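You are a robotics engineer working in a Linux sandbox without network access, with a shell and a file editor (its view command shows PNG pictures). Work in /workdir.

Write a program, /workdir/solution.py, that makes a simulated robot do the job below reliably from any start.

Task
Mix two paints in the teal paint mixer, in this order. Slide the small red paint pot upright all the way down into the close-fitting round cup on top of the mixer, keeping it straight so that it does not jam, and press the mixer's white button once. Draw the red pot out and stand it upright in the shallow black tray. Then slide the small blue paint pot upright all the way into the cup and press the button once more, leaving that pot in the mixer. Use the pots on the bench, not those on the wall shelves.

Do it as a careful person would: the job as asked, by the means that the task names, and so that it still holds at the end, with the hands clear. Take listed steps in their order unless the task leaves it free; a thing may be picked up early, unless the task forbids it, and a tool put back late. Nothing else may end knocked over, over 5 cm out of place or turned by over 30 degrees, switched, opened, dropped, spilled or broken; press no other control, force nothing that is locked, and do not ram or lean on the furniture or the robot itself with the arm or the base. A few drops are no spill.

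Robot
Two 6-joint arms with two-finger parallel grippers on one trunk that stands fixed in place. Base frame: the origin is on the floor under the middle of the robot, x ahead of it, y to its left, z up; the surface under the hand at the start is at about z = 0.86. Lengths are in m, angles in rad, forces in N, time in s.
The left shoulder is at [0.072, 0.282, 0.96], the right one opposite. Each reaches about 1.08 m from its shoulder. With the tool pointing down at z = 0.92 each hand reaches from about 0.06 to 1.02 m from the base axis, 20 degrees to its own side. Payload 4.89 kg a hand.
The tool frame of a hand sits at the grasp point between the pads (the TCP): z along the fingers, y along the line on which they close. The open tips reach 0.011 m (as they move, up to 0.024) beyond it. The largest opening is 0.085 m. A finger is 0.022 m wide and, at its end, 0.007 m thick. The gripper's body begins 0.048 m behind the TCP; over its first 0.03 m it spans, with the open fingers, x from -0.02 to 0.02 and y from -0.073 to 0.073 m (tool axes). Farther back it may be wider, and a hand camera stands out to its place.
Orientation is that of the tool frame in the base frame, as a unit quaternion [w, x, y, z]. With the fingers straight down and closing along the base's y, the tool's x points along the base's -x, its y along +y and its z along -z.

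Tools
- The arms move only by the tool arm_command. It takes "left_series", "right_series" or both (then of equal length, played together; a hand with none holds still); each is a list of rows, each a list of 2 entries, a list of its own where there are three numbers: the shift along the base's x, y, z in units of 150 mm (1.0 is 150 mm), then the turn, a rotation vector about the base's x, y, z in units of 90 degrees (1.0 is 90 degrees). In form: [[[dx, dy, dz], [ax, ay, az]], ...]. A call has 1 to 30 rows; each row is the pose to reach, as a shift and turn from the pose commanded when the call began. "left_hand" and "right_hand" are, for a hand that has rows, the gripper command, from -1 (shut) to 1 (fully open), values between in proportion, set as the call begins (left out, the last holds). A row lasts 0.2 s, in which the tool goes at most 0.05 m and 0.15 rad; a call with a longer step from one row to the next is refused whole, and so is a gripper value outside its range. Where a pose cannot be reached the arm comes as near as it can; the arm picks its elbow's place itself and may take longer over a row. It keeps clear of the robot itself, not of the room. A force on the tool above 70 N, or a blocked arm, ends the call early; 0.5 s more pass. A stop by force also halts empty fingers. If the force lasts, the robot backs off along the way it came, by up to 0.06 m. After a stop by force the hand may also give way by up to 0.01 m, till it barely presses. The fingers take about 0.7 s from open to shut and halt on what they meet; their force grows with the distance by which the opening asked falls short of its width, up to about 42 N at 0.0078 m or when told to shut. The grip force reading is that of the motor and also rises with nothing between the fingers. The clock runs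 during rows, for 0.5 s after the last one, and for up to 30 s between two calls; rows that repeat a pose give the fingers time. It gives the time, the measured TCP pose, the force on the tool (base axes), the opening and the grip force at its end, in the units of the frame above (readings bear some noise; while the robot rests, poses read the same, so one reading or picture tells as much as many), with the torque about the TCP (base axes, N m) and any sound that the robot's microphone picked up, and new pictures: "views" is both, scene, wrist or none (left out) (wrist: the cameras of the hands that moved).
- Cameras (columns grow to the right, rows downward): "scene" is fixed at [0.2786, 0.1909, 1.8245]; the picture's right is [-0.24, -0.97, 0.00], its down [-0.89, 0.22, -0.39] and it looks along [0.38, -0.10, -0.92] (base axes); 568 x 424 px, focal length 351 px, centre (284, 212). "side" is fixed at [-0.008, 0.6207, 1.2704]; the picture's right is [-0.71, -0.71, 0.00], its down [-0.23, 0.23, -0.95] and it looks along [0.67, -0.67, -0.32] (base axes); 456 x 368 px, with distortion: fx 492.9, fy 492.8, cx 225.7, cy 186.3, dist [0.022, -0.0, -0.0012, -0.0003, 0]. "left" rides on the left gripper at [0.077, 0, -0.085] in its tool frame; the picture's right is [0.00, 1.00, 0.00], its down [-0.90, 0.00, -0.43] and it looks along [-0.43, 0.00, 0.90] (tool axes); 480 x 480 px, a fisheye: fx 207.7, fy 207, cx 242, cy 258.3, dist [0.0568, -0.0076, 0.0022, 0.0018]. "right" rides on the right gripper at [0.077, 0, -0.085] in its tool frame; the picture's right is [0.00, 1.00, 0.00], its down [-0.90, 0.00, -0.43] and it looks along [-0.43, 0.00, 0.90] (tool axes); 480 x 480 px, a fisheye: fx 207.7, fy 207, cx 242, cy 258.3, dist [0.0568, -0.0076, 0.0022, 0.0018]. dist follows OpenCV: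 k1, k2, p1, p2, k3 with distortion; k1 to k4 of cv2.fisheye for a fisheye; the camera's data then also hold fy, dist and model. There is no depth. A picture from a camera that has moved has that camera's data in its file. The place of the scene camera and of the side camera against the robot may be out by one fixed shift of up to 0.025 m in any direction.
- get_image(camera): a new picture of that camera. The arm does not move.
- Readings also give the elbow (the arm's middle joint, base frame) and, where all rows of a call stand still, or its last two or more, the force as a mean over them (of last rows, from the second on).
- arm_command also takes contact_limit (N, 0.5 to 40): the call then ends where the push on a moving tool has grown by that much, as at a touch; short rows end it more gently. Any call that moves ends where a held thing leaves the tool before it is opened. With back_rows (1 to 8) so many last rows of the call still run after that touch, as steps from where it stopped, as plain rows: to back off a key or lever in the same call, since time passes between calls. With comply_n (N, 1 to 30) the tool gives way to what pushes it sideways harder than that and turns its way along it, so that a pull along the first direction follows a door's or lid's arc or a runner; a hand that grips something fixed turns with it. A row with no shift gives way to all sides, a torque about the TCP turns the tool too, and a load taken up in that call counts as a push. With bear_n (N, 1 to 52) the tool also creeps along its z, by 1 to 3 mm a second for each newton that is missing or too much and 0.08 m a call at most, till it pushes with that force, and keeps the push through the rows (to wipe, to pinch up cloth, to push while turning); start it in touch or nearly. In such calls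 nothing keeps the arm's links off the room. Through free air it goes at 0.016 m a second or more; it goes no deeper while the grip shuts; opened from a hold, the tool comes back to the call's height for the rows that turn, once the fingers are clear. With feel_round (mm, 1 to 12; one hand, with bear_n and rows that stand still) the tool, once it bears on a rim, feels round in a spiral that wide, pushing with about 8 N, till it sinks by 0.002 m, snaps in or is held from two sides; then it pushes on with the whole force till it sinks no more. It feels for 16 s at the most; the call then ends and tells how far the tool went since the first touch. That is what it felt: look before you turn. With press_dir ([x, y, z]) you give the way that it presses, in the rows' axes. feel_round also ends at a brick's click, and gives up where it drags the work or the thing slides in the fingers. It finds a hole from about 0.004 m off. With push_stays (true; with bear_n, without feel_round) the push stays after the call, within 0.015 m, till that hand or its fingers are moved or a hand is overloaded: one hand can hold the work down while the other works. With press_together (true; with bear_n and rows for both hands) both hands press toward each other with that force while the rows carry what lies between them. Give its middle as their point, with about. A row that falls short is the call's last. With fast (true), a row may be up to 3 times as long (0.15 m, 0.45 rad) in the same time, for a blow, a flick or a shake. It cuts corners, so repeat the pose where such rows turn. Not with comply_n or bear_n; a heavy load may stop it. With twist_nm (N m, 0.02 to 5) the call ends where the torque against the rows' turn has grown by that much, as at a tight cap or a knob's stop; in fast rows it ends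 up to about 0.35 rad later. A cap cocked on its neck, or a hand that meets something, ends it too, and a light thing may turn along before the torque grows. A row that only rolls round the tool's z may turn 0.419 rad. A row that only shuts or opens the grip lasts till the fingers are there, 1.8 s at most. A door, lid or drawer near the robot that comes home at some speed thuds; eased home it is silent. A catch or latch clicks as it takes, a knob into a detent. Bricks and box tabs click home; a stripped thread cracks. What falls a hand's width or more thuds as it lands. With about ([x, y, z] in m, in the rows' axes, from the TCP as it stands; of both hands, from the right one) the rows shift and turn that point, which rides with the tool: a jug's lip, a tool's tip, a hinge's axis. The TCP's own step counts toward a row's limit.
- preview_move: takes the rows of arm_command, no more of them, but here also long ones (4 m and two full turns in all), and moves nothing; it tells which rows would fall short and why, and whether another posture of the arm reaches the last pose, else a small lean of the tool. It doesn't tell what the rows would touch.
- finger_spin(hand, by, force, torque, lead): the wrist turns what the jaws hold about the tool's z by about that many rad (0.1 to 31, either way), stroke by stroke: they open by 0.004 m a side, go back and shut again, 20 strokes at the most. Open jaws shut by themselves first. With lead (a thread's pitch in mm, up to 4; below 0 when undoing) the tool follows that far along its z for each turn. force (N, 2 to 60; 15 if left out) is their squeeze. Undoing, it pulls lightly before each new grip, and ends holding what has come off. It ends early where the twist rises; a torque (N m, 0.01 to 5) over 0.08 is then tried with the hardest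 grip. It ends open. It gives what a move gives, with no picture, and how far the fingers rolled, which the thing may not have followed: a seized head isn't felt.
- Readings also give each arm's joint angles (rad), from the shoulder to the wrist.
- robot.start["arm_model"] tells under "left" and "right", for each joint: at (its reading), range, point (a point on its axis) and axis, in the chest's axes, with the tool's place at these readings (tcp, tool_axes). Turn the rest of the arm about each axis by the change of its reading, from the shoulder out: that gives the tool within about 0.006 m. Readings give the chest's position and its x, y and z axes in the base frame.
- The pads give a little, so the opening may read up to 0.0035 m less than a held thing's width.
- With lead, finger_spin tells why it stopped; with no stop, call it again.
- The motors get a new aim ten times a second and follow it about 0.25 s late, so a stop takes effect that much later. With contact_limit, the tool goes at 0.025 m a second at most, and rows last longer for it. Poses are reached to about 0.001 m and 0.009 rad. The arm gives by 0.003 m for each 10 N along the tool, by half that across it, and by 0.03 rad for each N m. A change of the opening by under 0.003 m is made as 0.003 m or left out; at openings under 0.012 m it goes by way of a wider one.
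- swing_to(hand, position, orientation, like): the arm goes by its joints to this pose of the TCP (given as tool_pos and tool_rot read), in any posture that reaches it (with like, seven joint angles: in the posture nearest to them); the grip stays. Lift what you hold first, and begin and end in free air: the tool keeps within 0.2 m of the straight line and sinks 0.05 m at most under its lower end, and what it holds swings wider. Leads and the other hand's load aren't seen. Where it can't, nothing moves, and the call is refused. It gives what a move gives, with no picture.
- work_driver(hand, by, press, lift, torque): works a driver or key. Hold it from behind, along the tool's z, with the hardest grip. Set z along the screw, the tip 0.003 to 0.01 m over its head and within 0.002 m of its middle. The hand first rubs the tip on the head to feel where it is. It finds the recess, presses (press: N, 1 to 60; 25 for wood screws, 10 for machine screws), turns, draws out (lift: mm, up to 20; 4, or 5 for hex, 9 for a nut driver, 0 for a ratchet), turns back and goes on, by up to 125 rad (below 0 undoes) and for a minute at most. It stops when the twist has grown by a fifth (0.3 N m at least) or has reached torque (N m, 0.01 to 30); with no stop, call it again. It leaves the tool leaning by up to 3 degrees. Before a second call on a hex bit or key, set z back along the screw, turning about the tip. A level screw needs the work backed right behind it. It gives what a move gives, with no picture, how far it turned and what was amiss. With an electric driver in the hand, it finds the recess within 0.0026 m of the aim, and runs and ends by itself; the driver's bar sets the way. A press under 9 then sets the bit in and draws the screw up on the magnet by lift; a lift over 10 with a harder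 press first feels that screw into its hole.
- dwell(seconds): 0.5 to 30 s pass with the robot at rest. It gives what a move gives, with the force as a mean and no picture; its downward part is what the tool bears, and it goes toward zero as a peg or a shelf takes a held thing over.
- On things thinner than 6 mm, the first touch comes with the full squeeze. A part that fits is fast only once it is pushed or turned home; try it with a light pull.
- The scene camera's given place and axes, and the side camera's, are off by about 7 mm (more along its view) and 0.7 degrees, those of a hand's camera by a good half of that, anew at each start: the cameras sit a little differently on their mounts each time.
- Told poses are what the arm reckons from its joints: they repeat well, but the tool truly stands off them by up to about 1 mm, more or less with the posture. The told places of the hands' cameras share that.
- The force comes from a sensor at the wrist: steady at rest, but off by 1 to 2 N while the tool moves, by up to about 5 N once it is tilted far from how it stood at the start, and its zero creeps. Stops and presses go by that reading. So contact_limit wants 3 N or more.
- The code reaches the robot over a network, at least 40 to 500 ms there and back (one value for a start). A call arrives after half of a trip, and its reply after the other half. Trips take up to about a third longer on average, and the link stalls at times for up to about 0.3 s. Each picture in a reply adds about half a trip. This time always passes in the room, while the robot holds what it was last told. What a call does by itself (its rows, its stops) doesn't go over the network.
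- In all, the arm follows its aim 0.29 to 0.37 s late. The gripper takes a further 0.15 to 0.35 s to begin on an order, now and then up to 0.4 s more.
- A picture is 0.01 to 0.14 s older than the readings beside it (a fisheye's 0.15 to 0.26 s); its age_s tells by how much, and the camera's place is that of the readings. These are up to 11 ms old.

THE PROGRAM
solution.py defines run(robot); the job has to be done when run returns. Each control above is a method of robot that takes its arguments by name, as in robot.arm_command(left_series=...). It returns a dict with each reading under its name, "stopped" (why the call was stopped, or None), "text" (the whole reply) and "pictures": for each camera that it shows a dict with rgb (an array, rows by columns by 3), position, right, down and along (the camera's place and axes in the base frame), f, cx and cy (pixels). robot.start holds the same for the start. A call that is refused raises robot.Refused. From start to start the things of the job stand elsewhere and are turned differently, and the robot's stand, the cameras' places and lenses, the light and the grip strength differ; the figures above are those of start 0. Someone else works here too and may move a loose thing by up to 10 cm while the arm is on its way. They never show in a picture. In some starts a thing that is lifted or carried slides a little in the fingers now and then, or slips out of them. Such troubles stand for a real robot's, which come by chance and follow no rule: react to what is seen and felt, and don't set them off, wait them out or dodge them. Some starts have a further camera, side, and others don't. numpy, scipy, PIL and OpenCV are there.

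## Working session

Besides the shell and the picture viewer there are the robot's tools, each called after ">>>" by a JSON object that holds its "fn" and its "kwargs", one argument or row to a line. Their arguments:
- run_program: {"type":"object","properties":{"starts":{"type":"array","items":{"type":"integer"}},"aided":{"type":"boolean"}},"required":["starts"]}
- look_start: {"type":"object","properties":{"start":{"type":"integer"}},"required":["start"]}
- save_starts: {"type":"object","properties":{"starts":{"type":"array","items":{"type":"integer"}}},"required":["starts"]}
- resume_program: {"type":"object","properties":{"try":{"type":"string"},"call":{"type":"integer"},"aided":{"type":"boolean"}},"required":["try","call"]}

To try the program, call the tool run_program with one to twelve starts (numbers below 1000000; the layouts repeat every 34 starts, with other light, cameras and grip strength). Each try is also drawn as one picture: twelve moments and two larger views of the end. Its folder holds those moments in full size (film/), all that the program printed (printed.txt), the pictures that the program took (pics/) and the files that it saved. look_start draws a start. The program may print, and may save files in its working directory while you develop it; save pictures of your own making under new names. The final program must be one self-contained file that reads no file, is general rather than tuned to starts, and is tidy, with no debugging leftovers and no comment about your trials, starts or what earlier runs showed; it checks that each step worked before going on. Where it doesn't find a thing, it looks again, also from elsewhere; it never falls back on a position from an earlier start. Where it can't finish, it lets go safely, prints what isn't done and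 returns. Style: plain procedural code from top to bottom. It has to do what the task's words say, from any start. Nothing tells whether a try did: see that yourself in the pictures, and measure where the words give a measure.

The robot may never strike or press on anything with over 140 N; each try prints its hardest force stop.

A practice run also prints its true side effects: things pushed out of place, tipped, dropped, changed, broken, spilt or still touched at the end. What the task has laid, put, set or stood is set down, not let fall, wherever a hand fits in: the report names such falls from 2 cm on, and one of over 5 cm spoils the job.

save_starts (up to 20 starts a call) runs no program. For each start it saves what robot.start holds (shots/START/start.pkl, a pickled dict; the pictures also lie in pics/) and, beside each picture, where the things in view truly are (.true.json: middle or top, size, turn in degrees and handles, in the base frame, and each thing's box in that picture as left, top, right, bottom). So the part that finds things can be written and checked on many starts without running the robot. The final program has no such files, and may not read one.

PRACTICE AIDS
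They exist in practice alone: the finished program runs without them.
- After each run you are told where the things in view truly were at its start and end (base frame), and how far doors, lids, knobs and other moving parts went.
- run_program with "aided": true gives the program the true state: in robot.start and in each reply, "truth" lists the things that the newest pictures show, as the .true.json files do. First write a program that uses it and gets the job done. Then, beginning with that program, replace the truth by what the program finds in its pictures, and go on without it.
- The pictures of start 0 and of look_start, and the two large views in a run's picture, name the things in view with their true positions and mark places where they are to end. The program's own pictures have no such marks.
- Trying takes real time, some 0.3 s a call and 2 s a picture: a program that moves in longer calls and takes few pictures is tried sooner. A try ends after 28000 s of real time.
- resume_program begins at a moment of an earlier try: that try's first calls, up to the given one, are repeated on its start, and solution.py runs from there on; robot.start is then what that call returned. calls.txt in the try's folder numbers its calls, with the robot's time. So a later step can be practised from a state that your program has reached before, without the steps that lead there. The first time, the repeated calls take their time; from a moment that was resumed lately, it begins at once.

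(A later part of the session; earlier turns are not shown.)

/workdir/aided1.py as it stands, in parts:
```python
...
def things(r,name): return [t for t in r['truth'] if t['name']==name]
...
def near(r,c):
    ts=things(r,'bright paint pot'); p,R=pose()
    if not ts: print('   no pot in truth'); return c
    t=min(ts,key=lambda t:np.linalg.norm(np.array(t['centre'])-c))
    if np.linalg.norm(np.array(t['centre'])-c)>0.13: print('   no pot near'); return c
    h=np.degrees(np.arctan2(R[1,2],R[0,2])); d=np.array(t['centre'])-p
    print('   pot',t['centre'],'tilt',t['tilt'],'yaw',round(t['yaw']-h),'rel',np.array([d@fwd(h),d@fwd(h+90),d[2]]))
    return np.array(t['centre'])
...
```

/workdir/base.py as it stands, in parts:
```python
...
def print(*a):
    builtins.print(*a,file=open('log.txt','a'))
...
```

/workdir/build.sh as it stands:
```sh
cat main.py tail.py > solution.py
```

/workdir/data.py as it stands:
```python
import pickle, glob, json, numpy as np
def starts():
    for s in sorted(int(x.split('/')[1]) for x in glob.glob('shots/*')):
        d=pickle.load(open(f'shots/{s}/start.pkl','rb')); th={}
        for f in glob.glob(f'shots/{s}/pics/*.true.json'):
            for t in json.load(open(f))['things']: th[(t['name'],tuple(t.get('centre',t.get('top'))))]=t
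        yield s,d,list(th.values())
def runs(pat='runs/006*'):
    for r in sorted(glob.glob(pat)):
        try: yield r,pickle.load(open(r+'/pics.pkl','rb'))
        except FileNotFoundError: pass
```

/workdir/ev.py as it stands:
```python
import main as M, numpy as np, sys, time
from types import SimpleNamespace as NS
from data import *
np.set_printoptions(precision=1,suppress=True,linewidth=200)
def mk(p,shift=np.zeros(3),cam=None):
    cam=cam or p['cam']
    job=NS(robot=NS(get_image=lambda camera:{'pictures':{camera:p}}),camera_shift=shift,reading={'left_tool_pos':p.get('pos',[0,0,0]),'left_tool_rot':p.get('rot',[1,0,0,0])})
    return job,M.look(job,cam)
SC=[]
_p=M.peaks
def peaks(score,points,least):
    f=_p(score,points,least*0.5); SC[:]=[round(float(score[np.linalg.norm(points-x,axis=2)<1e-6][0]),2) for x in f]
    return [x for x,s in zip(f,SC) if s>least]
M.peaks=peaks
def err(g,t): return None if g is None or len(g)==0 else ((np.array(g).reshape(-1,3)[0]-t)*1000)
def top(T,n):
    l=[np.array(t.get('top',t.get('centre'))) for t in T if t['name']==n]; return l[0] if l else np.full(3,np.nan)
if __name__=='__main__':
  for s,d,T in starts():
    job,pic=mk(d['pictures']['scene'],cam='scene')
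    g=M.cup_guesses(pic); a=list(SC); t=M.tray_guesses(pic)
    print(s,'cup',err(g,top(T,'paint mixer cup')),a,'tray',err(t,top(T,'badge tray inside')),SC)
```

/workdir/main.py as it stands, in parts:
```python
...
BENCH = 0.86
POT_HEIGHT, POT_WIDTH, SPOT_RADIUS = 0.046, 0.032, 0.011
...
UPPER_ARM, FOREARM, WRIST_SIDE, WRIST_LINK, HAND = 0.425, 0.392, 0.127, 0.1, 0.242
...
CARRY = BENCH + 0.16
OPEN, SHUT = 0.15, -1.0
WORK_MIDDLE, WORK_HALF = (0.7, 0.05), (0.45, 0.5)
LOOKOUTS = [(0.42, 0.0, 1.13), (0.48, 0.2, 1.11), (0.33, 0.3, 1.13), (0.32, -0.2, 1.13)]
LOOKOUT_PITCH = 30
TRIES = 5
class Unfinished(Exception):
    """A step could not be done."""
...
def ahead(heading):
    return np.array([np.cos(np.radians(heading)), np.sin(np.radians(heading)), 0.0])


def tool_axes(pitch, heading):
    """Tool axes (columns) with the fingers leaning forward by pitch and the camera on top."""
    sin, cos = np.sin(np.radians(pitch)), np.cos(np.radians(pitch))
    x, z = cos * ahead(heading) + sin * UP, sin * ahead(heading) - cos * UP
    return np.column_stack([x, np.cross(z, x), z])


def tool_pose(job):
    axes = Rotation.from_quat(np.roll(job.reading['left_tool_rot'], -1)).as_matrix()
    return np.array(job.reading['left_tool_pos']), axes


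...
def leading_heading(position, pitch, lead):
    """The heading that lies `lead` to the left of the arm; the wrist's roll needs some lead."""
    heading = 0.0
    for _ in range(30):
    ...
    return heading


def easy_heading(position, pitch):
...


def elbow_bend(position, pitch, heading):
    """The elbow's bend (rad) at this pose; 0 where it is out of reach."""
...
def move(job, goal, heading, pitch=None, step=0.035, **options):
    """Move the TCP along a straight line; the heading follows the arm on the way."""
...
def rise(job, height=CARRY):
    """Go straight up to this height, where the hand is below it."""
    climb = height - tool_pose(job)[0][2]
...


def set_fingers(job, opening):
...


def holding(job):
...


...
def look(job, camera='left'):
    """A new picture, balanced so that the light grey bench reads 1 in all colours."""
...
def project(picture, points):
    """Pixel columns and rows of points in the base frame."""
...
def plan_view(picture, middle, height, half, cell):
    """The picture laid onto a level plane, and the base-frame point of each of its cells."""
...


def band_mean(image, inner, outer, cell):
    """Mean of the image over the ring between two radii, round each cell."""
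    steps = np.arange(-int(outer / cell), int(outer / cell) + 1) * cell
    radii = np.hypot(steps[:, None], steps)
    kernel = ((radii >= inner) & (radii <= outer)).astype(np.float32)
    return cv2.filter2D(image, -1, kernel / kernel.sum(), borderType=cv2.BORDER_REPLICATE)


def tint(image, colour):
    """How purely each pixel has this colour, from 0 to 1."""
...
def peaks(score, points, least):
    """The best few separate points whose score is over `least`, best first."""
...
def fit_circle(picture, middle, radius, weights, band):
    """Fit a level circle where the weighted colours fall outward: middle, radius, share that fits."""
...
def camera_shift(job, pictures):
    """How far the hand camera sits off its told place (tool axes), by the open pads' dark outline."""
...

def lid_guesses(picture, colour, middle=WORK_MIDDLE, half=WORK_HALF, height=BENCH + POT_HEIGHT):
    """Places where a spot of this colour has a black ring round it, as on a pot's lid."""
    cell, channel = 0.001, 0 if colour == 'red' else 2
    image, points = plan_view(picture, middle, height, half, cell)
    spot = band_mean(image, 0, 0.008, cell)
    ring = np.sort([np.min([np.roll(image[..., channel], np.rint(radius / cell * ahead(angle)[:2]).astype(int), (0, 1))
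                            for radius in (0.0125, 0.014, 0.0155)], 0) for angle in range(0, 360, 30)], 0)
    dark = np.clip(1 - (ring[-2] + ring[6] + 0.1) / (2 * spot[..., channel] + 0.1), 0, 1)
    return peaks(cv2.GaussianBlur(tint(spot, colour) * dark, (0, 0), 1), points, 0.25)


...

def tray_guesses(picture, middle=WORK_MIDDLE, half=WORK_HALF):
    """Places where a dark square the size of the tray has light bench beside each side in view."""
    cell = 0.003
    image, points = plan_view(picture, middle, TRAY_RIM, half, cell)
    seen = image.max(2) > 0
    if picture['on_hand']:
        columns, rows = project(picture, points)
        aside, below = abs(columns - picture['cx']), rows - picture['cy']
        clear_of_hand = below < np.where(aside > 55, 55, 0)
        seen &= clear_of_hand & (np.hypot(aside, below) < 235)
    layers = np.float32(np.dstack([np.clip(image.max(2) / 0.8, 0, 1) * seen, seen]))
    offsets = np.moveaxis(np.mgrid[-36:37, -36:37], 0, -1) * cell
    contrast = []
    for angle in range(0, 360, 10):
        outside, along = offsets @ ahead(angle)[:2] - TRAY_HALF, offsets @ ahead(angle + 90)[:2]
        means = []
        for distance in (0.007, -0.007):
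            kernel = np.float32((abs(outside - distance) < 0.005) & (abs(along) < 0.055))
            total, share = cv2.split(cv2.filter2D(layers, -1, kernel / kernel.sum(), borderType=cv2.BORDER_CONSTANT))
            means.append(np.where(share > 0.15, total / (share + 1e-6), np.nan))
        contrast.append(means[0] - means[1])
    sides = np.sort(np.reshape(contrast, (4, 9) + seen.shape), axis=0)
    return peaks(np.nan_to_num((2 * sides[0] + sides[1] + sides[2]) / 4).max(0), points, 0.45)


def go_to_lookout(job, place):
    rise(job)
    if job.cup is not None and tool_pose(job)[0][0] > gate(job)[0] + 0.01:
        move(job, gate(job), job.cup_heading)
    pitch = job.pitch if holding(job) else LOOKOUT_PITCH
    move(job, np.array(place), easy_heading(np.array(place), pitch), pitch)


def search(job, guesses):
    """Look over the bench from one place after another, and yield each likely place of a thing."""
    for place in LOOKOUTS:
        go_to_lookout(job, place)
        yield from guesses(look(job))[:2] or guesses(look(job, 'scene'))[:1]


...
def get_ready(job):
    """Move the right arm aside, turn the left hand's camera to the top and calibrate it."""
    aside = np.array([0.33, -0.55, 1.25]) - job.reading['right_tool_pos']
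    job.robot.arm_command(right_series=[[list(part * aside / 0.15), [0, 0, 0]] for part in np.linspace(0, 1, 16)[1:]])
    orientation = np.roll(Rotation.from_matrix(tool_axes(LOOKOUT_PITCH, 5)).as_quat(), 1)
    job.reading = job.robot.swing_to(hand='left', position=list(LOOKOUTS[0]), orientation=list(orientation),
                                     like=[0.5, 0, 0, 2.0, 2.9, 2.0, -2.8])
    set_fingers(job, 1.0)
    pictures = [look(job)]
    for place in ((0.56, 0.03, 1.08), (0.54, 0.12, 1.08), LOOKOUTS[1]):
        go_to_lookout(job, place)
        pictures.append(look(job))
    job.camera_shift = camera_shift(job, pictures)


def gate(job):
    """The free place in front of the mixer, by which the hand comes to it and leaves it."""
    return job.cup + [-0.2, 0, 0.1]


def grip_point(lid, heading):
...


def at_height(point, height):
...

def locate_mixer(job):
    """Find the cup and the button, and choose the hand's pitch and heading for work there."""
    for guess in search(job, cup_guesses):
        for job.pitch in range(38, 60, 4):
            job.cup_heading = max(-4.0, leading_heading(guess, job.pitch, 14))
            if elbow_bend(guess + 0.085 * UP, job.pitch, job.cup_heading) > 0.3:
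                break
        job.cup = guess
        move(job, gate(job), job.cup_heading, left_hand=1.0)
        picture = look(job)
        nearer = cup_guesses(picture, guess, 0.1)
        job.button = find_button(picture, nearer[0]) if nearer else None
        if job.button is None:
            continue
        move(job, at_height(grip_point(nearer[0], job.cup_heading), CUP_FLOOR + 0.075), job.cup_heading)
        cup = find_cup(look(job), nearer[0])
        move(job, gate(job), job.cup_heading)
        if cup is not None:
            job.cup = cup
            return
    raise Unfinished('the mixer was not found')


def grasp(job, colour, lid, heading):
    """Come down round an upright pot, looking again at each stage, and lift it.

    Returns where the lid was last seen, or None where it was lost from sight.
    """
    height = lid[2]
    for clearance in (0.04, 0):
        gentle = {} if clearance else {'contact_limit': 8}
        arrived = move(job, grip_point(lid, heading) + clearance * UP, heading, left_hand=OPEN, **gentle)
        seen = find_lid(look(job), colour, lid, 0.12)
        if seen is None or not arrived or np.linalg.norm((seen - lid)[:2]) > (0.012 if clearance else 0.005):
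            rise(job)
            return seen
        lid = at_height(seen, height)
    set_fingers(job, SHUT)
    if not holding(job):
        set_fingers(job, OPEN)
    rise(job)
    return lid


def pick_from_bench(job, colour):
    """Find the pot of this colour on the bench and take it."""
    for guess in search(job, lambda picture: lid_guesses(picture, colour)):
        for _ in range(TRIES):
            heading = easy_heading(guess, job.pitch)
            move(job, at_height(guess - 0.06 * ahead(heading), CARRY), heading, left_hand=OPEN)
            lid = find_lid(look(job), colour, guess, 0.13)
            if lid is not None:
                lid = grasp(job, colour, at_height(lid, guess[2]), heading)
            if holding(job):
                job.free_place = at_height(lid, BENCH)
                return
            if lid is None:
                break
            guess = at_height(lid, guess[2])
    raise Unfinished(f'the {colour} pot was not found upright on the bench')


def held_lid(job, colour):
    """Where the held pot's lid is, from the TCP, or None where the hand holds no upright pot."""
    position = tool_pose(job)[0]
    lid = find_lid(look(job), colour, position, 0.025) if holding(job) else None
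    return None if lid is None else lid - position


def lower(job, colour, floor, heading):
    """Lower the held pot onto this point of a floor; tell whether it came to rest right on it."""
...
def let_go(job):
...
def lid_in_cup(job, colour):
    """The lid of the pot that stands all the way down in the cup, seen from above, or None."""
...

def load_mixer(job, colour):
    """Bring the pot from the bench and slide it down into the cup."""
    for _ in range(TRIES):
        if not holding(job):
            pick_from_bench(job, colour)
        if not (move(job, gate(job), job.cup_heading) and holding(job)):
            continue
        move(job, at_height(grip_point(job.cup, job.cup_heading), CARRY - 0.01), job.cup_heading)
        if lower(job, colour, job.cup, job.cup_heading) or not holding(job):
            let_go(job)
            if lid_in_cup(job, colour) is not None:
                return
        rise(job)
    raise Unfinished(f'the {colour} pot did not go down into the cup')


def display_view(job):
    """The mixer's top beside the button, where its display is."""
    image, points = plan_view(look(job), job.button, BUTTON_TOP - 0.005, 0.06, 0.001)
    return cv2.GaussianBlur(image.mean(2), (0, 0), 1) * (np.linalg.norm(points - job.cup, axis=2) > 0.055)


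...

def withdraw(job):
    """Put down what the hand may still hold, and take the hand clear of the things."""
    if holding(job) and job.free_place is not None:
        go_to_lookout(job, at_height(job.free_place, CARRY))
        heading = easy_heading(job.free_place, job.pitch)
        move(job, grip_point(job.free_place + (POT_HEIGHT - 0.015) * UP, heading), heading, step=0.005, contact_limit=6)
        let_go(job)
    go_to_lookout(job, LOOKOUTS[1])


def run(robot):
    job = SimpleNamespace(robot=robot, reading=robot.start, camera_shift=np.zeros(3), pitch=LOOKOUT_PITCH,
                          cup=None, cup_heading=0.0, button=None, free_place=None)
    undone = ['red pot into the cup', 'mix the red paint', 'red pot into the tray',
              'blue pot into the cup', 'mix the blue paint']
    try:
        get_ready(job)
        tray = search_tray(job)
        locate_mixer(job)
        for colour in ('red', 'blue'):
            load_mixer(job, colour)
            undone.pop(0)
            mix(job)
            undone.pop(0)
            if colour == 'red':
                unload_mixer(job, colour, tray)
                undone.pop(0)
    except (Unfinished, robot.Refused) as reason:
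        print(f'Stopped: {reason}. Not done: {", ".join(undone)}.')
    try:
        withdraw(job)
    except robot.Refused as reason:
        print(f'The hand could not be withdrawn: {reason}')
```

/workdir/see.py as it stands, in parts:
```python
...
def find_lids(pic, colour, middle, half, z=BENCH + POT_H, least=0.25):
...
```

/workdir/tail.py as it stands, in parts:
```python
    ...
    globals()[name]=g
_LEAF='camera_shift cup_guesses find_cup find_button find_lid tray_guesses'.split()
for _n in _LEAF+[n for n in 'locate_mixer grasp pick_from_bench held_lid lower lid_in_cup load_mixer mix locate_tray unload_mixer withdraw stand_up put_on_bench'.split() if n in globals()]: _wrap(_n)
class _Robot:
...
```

```bash
cd /workdir && cat > ev3.py <<'E'
from ev import *
import re
from multiprocessing import Pool
def one(a):
    r,P=a; out=[]
    sh=np.array(re.findall(r'camera_shift = \[(.*)\]',open(r+'/log.txt').read())[0].split(),float)
    for i in (0,3):
        p=P[i]; job,pic=mk(p,sh)
        pots=[np.array(t['centre']) for q in P[:5] for t in q['truth'] if t['name']=='bright paint pot']
        for col in('red','blue'):
            G=M.lid_guesses(pic,col); sc=list(SC)
            if not G: out.append((r[5:],i,col,'MISSING',sc))
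            for g,s in zip(G,sc):
                m,rad,share=M.fit_circle(pic,g,.011,(1,0,0) if col=='red' else (0,0,1),.003)
                true=min(np.linalg.norm((g-q)[:2]) for q in pots)<0.025
                out.append((r[5:],i,col,true,s,round(rad*1000,1),round(share,2),g[:2].round(2).tolist()))
    return out
R=[o for l in Pool(4).map(one,list(runs(sys.argv[1]))) for o in l]
T=np.array([o[4:7] for o in R if o[3]==True]); print(len(T),'true: pct',np.percentile(T,[0,10,50,100],axis=0).round(2).tolist())
for o in R:
    if o[3]!=True or o[4]<.5 or o[6]<.7: print(*o)
E
nproc; python ev3.py 'runs/00[89]*'
```

```text
2
55 true: pct [[0.4, 10.1, 0.64], [0.47, 10.54, 0.99], [0.56, 10.9, 1.0], [0.72, 11.4, 1.0]]
008_start0 0 red False 0.41 10.0 0.83 [0.74, -0.44]
008_start0 0 blue True 0.49 10.8 1.0 [0.48, 0.17]
008_start0 3 red False 0.29 16.4 0.33 [1.15, 0.39]
008_start14 0 red False 0.44 10.5 0.69 [1.12, -0.45]
008_start14 0 red False 0.34 10.1 0.65 [1.06, -0.41]
008_start14 0 blue False 0.44 12.8 0.49 [1.08, -0.45]
008_start14 0 blue False 0.29 14.4 0.39 [0.78, -0.44]
009_start1 0 red False 0.32 9.6 0.67 [1.0, -0.35]
009_start1 0 red False 0.32 23.8 0.31 [1.15, 0.3]
009_start1 0 blue False 0.39 8.3 0.57 [0.9, 0.09]
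009_start1 3 red False 0.3 25.7 0.35 [1.15, 0.3]
009_start1 3 red False 0.27 19.5 0.38 [1.15, 0.14]
009_start10 0 red False 0.43 9.7 0.71 [0.94, -0.44]
009_start10 0 red False 0.38 9.3 0.71 [0.9, -0.42]
009_start10 0 blue False 0.32 8.7 0.4 [0.67, -0.45]
009_start10 3 red False 0.3 9.8 0.53 [0.42, 0.55]
009_start10 3 blue False 0.35 9.5 0.61 [0.65, -0.38]
009_start12 0 red True 0.48 10.8 1.0 [0.47, 0.16]
009_start12 0 red False 0.39 10.4 0.88 [0.98, -0.42]
009_start12 0 red False 0.27 10.4 0.71 [1.02, -0.44]
009_start12 3 red False 0.34 8.6 0.6 [0.45, 0.55]
009_start12 3 red False 0.29 8.5 0.64 [1.15, 0.05]
009_start13 0 red False 0.38 9.5 0.79 [0.99, -0.42]
009_start13 0 red False 0.29 18.5 0.24 [1.15, 0.21]
009_start13 0 blue False 0.27 8.4 0.47 [0.73, -0.45]
009_start13 3 red False 0.31 8.4 0.57 [1.15, 0.05]
009_start13 3 red False 0.26 11.2 0.42 [1.15, 0.2]
009_start2 0 red False 0.33 9.4 0.53 [1.01, -0.35]
009_start2 0 red False 0.32 24.4 0.39 [1.15, 0.3]
009_start2 3 red False 0.32 30.1 0.38 [1.15, 0.14]
009_start2 3 red False 0.28 17.7 0.19 [1.15, 0.3]
009_start2 3 blue True 0.62 11.4 0.64 [0.49, 0.08]
009_start3 0 red True 0.42 10.5 1.0 [0.48, 0.15]
009_start3 0 red False 0.36 10.7 0.88 [0.74, -0.44]
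009_start3 0 blue True 0.4 10.4 1.0 [0.58, 0.09]
009_start3 3 red True 0.48 11.1 1.0 [0.48, 0.15]
009_start3 3 blue True 0.47 10.8 1.0 [0.58, 0.1]
009_start4 0 red False 0.41 8.9 0.64 [0.99, -0.42]
009_start4 0 red False 0.31 9.5 0.69 [1.03, -0.44]
009_start4 0 blue False 0.3 9.9 0.49 [0.73, -0.45]
009_start4 0 blue False 0.26 9.8 0.46 [1.0, -0.45]
009_start4 3 red False 0.33 9.2 0.6 [1.15, 0.05]
009_start4 3 red False 0.32 28.3 0.33 [1.15, 0.21]
009_start4 3 red False 0.29 9.7 0.53 [0.45, 0.55]
009_start4 3 blue False 0.28 10.3 0.61 [0.7, -0.38]
009_start5 0 red False 0.36 10.5 0.83 [0.99, -0.43]
009_start5 0 red False 0.28 21.8 0.32 [1.15, 0.2]
009_start5 0 blue True 0.47 10.6 1.0 [0.67, -0.05]
009_start5 0 blue False 0.26 8.5 0.33 [0.72, -0.45]
009_start5 3 red False 0.31 8.8 0.65 [0.45, 0.55]
009_start5 3 red False 0.3 10.7 0.43 [0.74, 0.54]
009_start5 3 blue True 0.4 10.1 0.99 [0.67, -0.05]
009_start6 0 red False 0.53 8.8 0.78 [0.74, -0.44]
009_start6 3 red False 0.26 19.8 0.47 [1.15, 0.39]
009_start6 3 blue False 0.31 10.2 0.57 [0.74, -0.4]
009_start7 0 red False 0.4 12.5 0.75 [0.25, 0.55]
009_start7 0 red False 0.28 10.3 0.68 [1.0, -0.35]
009_start7 3 red True 0.44 11.0 1.0 [0.48, -0.01]
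009_start7 3 red False 0.29 24.7 0.42 [1.15, 0.3]
009_start7 3 red False 0.26 17.9 0.44 [1.14, 0.14]
009_start7 3 blue True 0.49 10.8 1.0 [0.55, 0.01]
009_start8 0 red True 0.49 10.4 1.0 [0.73, -0.03]
009_start8 0 red False 0.48 9.2 0.71 [0.79, -0.44]
009_start8 0 red False 0.37 9.8 0.64 [1.15, -0.22]
009_start8 3 red True 0.49 10.5 1.0 [0.73, -0.03]
009_start8 3 blue False 0.29 10.6 0.58 [0.8, -0.4]
009_start9 0 red True 0.46 10.6 1.0 [0.62, 0.23]
009_start9 0 red False 0.36 10.3 0.6 [1.15, -0.31]
```

```bash
cd /workdir && cp main.py main_v1.py && python - <<'E'
s=open('main.py').read()
def sub(a,b):
    global s
    assert s.count(a)==1,(s.count(a),a)
    s=s.replace(a,b)
def between(a,b,new):
    global s
    i=s.index(a); j=s.index(b,i); s=s[:i]+new+s[j:]
sub("OPEN, SHUT = 0.15, -1.0","WIDE, OPEN, SHUT = 1.0, -0.03, -1.0")
sub("WORK_MIDDLE, WORK_HALF = (0.7, 0.05), (0.45, 0.5)","WORK_MIDDLE, WORK_HALF = (0.68, 0.05), (0.42, 0.46)")
sub("LOOKOUTS = [(0.42, 0.0, 1.13), (0.48, 0.2, 1.11), (0.33, 0.3, 1.13), (0.32, -0.2, 1.13)]",
    "LOOKOUTS = np.array([(0.46, 0.12, 1.12), (0.42, -0.1, 1.13), (0.44, 0.3, 1.12), (0.34, 0.02, 1.13)])")
sub('''def band_mean(''','''def in_view(picture, points):
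    """Which points lie in the picture and, for the hand camera, clear of the hand."""
    columns, rows = project(picture, points)
    aside, below = abs(columns - picture['cx']), rows - picture['cy']
    if picture['on_hand']:
        return (below < np.where(aside > 55, 55, 0)) & (np.hypot(aside, below) < 235)
    return (aside < picture['cx'] - 5) & (abs(below) < picture['cy'] - 5)


def band_mean(''')
between("    seen = image.max(2) > 0\n","    layers = ","    seen = in_view(picture, points)\n")
between("def lid_guesses(","def tray_guesses(",'''def find_lids(picture, colour, middle=WORK_MIDDLE, half=WORK_HALF, height=BENCH + POT_HEIGHT):
    """Middles of pots' lids, roundest first: a coloured spot in a black ring, whose size gives its height."""
    cell, channel = 0.001, 0 if colour == 'red' else 2
    image, points = plan_view(picture, middle, height, half, cell)
    spot = band_mean(image, 0, 0.008, cell)
    ring = np.sort([np.min([np.roll(image[..., channel], np.rint(radius / cell * ahead(angle)[:2]).astype(int), (0, 1))
                            for radius in (0.0125, 0.014, 0.0155)], 0) for angle in range(0, 360, 30)], 0)
    dark = np.clip(1 - (ring[-2] + ring[6] + 0.1) / (2 * spot[..., channel] + 0.1), 0, 1)
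    lids = []
    for guess in peaks(cv2.GaussianBlur(tint(spot, colour) * dark, (0, 0), 1), points, 0.25):
        centre, radius, share = fit_circle(picture, guess, SPOT_RADIUS, np.eye(3)[channel], 0.003)
        if share > 0.7 and abs(radius / SPOT_RADIUS - 1) < 0.2:
            lids.append((share, picture['position'] + (centre - picture['position']) * SPOT_RADIUS / radius))
    return [lid for _, lid in sorted(lids, key=lambda entry: -entry[0])]


def find_lid(picture, colour, near, half):
    """The middle of the lid within `half` of this point and at about its height, or None."""
    lids = find_lids(picture, colour, near, half + 0.02, near[2])
    return next((lid for lid in lids if abs(lid[2] - near[2]) < 0.025), None)


def pot_guesses(job, picture, colour):
    """Where the lids of upright pots of this colour are, on the bench within the arm's reach."""
    height, eye = BENCH + POT_HEIGHT, picture['position']
    lids = [eye + (lid - eye) * (height - eye[2]) / (lid[2] - eye[2]) for lid in find_lids(picture, colour)]
    return [lid for lid in lids if within_reach(job, lid)]


''')
between("def go_to_lookout(","def search(",'''def within_reach(job, place):
    """Whether this place lies in front of the machines and the hand can work there."""
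    over = at_height(place, CARRY)
    return place[0] < job.cup[0] - 0.1 and elbow_bend(over, job.pitch, easy_heading(over, job.pitch)) > 0.1


def go_to_lookout(job, place):
    rise(job)
    if job.cup is not None and tool_pose(job)[0][0] > gate(job)[0] + 0.01:
        move(job, gate(job), job.cup_heading)
    pitch = job.pitch if holding(job) else LOOKOUT_PITCH
    move(job, place, easy_heading(place, pitch), pitch)


''')
between("    orientation = np.roll(","def gate(",'''    orientation = np.roll(Rotation.from_matrix(tool_axes(LOOKOUT_PITCH, 5)).as_quat(), 1)
    job.reading = job.robot.swing_to(hand='left', position=[0.42, 0.0, 1.13], orientation=list(orientation),
                                     like=[0.5, 0, 0, 2.0, 2.9, 2.0, -2.8])
    set_fingers(job, WIDE)
    pictures = [look(job)]
    for offset in ([0.1, -0.09, -0.04], [0.08, 0.0, -0.04], [0.0, 0.0, 0.0]):
        go_to_lookout(job, LOOKOUTS[0] + offset)
        pictures.append(look(job))
    job.camera_shift = camera_shift(job, pictures)


''')
sub("left_hand=1.0","left_hand=WIDE")
sub("gentle = {} if clearance else {'contact_limit': 8}","gentle = {} if clearance else {'contact_limit': 5}")
between("def pick_from_bench(","def held_lid(",'''def clearest_heading(job, picture, lid, tried):
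    """The heading at which the fingers and the hand have the most free bench round this pot."""
    image, points = plan_view(picture, lid, BENCH + 0.035, 0.1, 0.002)
    offsets = (points - lid) * [1, 1, 0]
    clutter = (image.min(2) < 0.4) & in_view(picture, points) & (np.linalg.norm(offsets, axis=2) > 0.024)
    easy, costs = easy_heading(lid, job.pitch), {}
    for heading in np.arange(leading_heading(lid, job.pitch, 15), easy + 60, 5):
        wrist = lid - HAND * tool_axes(job.pitch, heading)[:, 2]
        under_machines = heading > easy + 5 and wrist[0] > job.cup[0] - 0.31
        if under_machines or elbow_bend(at_height(lid, CARRY), job.pitch, heading) < 0.1:
            continue
        along, aside = offsets @ ahead(heading), abs(offsets @ ahead(heading + 90))
        fingers = (abs(along + 0.005) < 0.025) & (abs(aside - 0.03) < 0.007)
        hand = (abs(along + 0.06) < 0.035) & (aside < 0.075)
        costs[heading] = (clutter[fingers].mean() + clutter[hand].mean() + 0.001 * abs(heading - easy)
                          + 0.3 * sum(abs(heading - other) < 12 for other in tried))
    return min(costs, key=costs.get, default=easy)


def pick_from_bench(job, colour):
    """Find the pot of this colour on the bench and take it."""
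    for guess in search(job, lambda picture: pot_guesses(job, picture, colour)):
        tried = []
        for _ in range(TRIES):
            heading = easy_heading(guess, job.pitch)
            move(job, at_height(guess - 0.11 * ahead(heading), CARRY), heading, LOOKOUT_PITCH, left_hand=OPEN)
            picture = look(job)
            lid = find_lid(picture, colour, guess, 0.13)
            if lid is None:
                break
            lid = at_height(lid, guess[2])
            heading = clearest_heading(job, picture, lid, tried)
            move(job, at_height(grip_point(lid, heading), CARRY - 0.015), heading)
            seen = grasp(job, colour, lid, heading)
            if holding(job):
                job.free_place, job.free_heading = at_height(seen, BENCH), heading
                return
            guess = lid if seen is None else at_height(seen, lid[2])
            tried = tried + [heading] if np.linalg.norm(guess - lid) < 0.01 else []
    raise Unfinished(f'the {colour} pot was not found upright on the bench')


''')
between("def load_mixer(","def display_view(",'''def put_back(job):
    """Stand the held pot on the bench where the last pot was taken from."""
    over = grip_point(at_height(job.free_place, CARRY), job.free_heading)
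    leave_mixer(job)
    move(job, over, job.free_heading)
    move(job, at_height(over, BENCH + POT_HEIGHT + 0.025), job.free_heading)
    move(job, at_height(over, BENCH + POT_HEIGHT - 0.015), job.free_heading, step=0.003, contact_limit=6)
    let_go(job)


def load_mixer(job, colour):
    """Bring the pot from the bench and slide it down into the cup."""
    for _ in range(TRIES):
        pick_from_bench(job, colour)
        if not (move(job, gate(job), job.cup_heading) and holding(job)):
            continue
        move(job, at_height(grip_point(job.cup, job.cup_heading), CARRY - 0.01), job.cup_heading)
        if lower(job, colour, job.cup, job.cup_heading) or not holding(job):
            let_go(job)
            if lid_in_cup(job, colour) is not None:
                return
        else:
            put_back(job)
            locate_mixer(job)
    raise Unfinished(f'the {colour} pot did not go down into the cup')


''')
sub('''def go_to_lookout(job, place):
    rise(job)
    if job.cup is not None and tool_pose(job)[0][0] > gate(job)[0] + 0.01:
        move(job, gate(job), job.cup_heading)
''','''def leave_mixer(job):
    """Rise, and where the hand is among the machines, go back out by the gate."""
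    rise(job)
    if job.cup is not None and tool_pose(job)[0][0] > gate(job)[0] + 0.01:
        move(job, gate(job), job.cup_heading)


def go_to_lookout(job, place):
    leave_mixer(job)
''')
between("def withdraw(","def run(",'''def withdraw(job):
    """Put down what the hand may still hold, and take the hand clear of the things."""
    if holding(job) and job.free_place is not None:
        put_back(job)
    go_to_lookout(job, LOOKOUTS[0])


''')
sub("free_place=None)","free_place=None, free_heading=0.0)")
open('main.py','w').write(s)
t=open('tail.py').read()
t=t.replace("find_lid tray_guesses'","find_lid tray_guesses pot_guesses clearest_heading'").replace("put_on_bench","put_back")
open('tail.py','w').write(t)
E
cat > ev4.py <<'E'
from ev import *
import cv2
from vis import show
for s,d,T in starts():
    job,pic=mk(d['pictures']['scene'],cam='scene'); job.cup=top(T,'paint mixer cup'); job.pitch=38 if job.cup[0]<.96 else 50
    pots=[np.array(t['centre']) for t in T if t['name']=='bright paint pot']
    print(s,[[round(min(np.linalg.norm((g-q)[:2]) for q in pots),3) for g in M.pot_guesses(job,pic,c)] for c in('red','blue')],end='; ')
E
python ev4.py | sed 's/np.float64//g'; sh build.sh
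```

```text
0 [[(0.023)], [(0.023)]]; 1 [[(0.021)], [(0.02)]]; 2 [[(0.012)], [(0.012)]]; 3 [[(0.012)], [(0.012)]]; 4 [[(0.03)], [(0.029)]]; 5 [[(0.014)], [(0.017)]]; 6 [[(0.017)], [(0.017)]]; 7 [[(0.008)], [(0.008)]]; 8 [[(0.004)], [(0.004)]]; 9 [[(0.023)], [(0.018)]]; 10 [[(0.02)], [(0.021)]]; 11 [[(0.005)], [(0.007)]]; 12 [[(0.014)], [(0.014)]]; 13 [[(0.02)], [(0.019)]]; 14 [[(0.012)], [(0.011)]]; 15 [[(0.007)], [(0.008)]]; 16 [[(0.021)], [(0.019)]]; 17 [[(0.022)], [(0.022)]]; 18 [[(0.008)], [(0.008)]]; 19 [[(0.024)], [(0.023)]]; 20 [[(0.018)], [(0.02)]]; 21 [[(0.013)], [(0.013)]]; 22 [[(0.023)], [(0.017)]]; 23 [[(0.01)], [(0.01)]]; 24 [[(0.025)], [(0.025)]]; 25 [[(0.011)], [(0.012)]]; 26 [[(0.016)], [(0.017)]]; 27 [[(0.016)], [(0.017)]]; 28 [[(0.024)], [(0.022)]]; 29 [[(0.012)], [(0.014)]]; 30 [[(0.011)], [(0.012)]]; 31 [[(0.008)], [(0.007)]]; 32 [[(0.032)], [(0.031)]]; 33 [[(0.001)], [(0.002)]]; 
```

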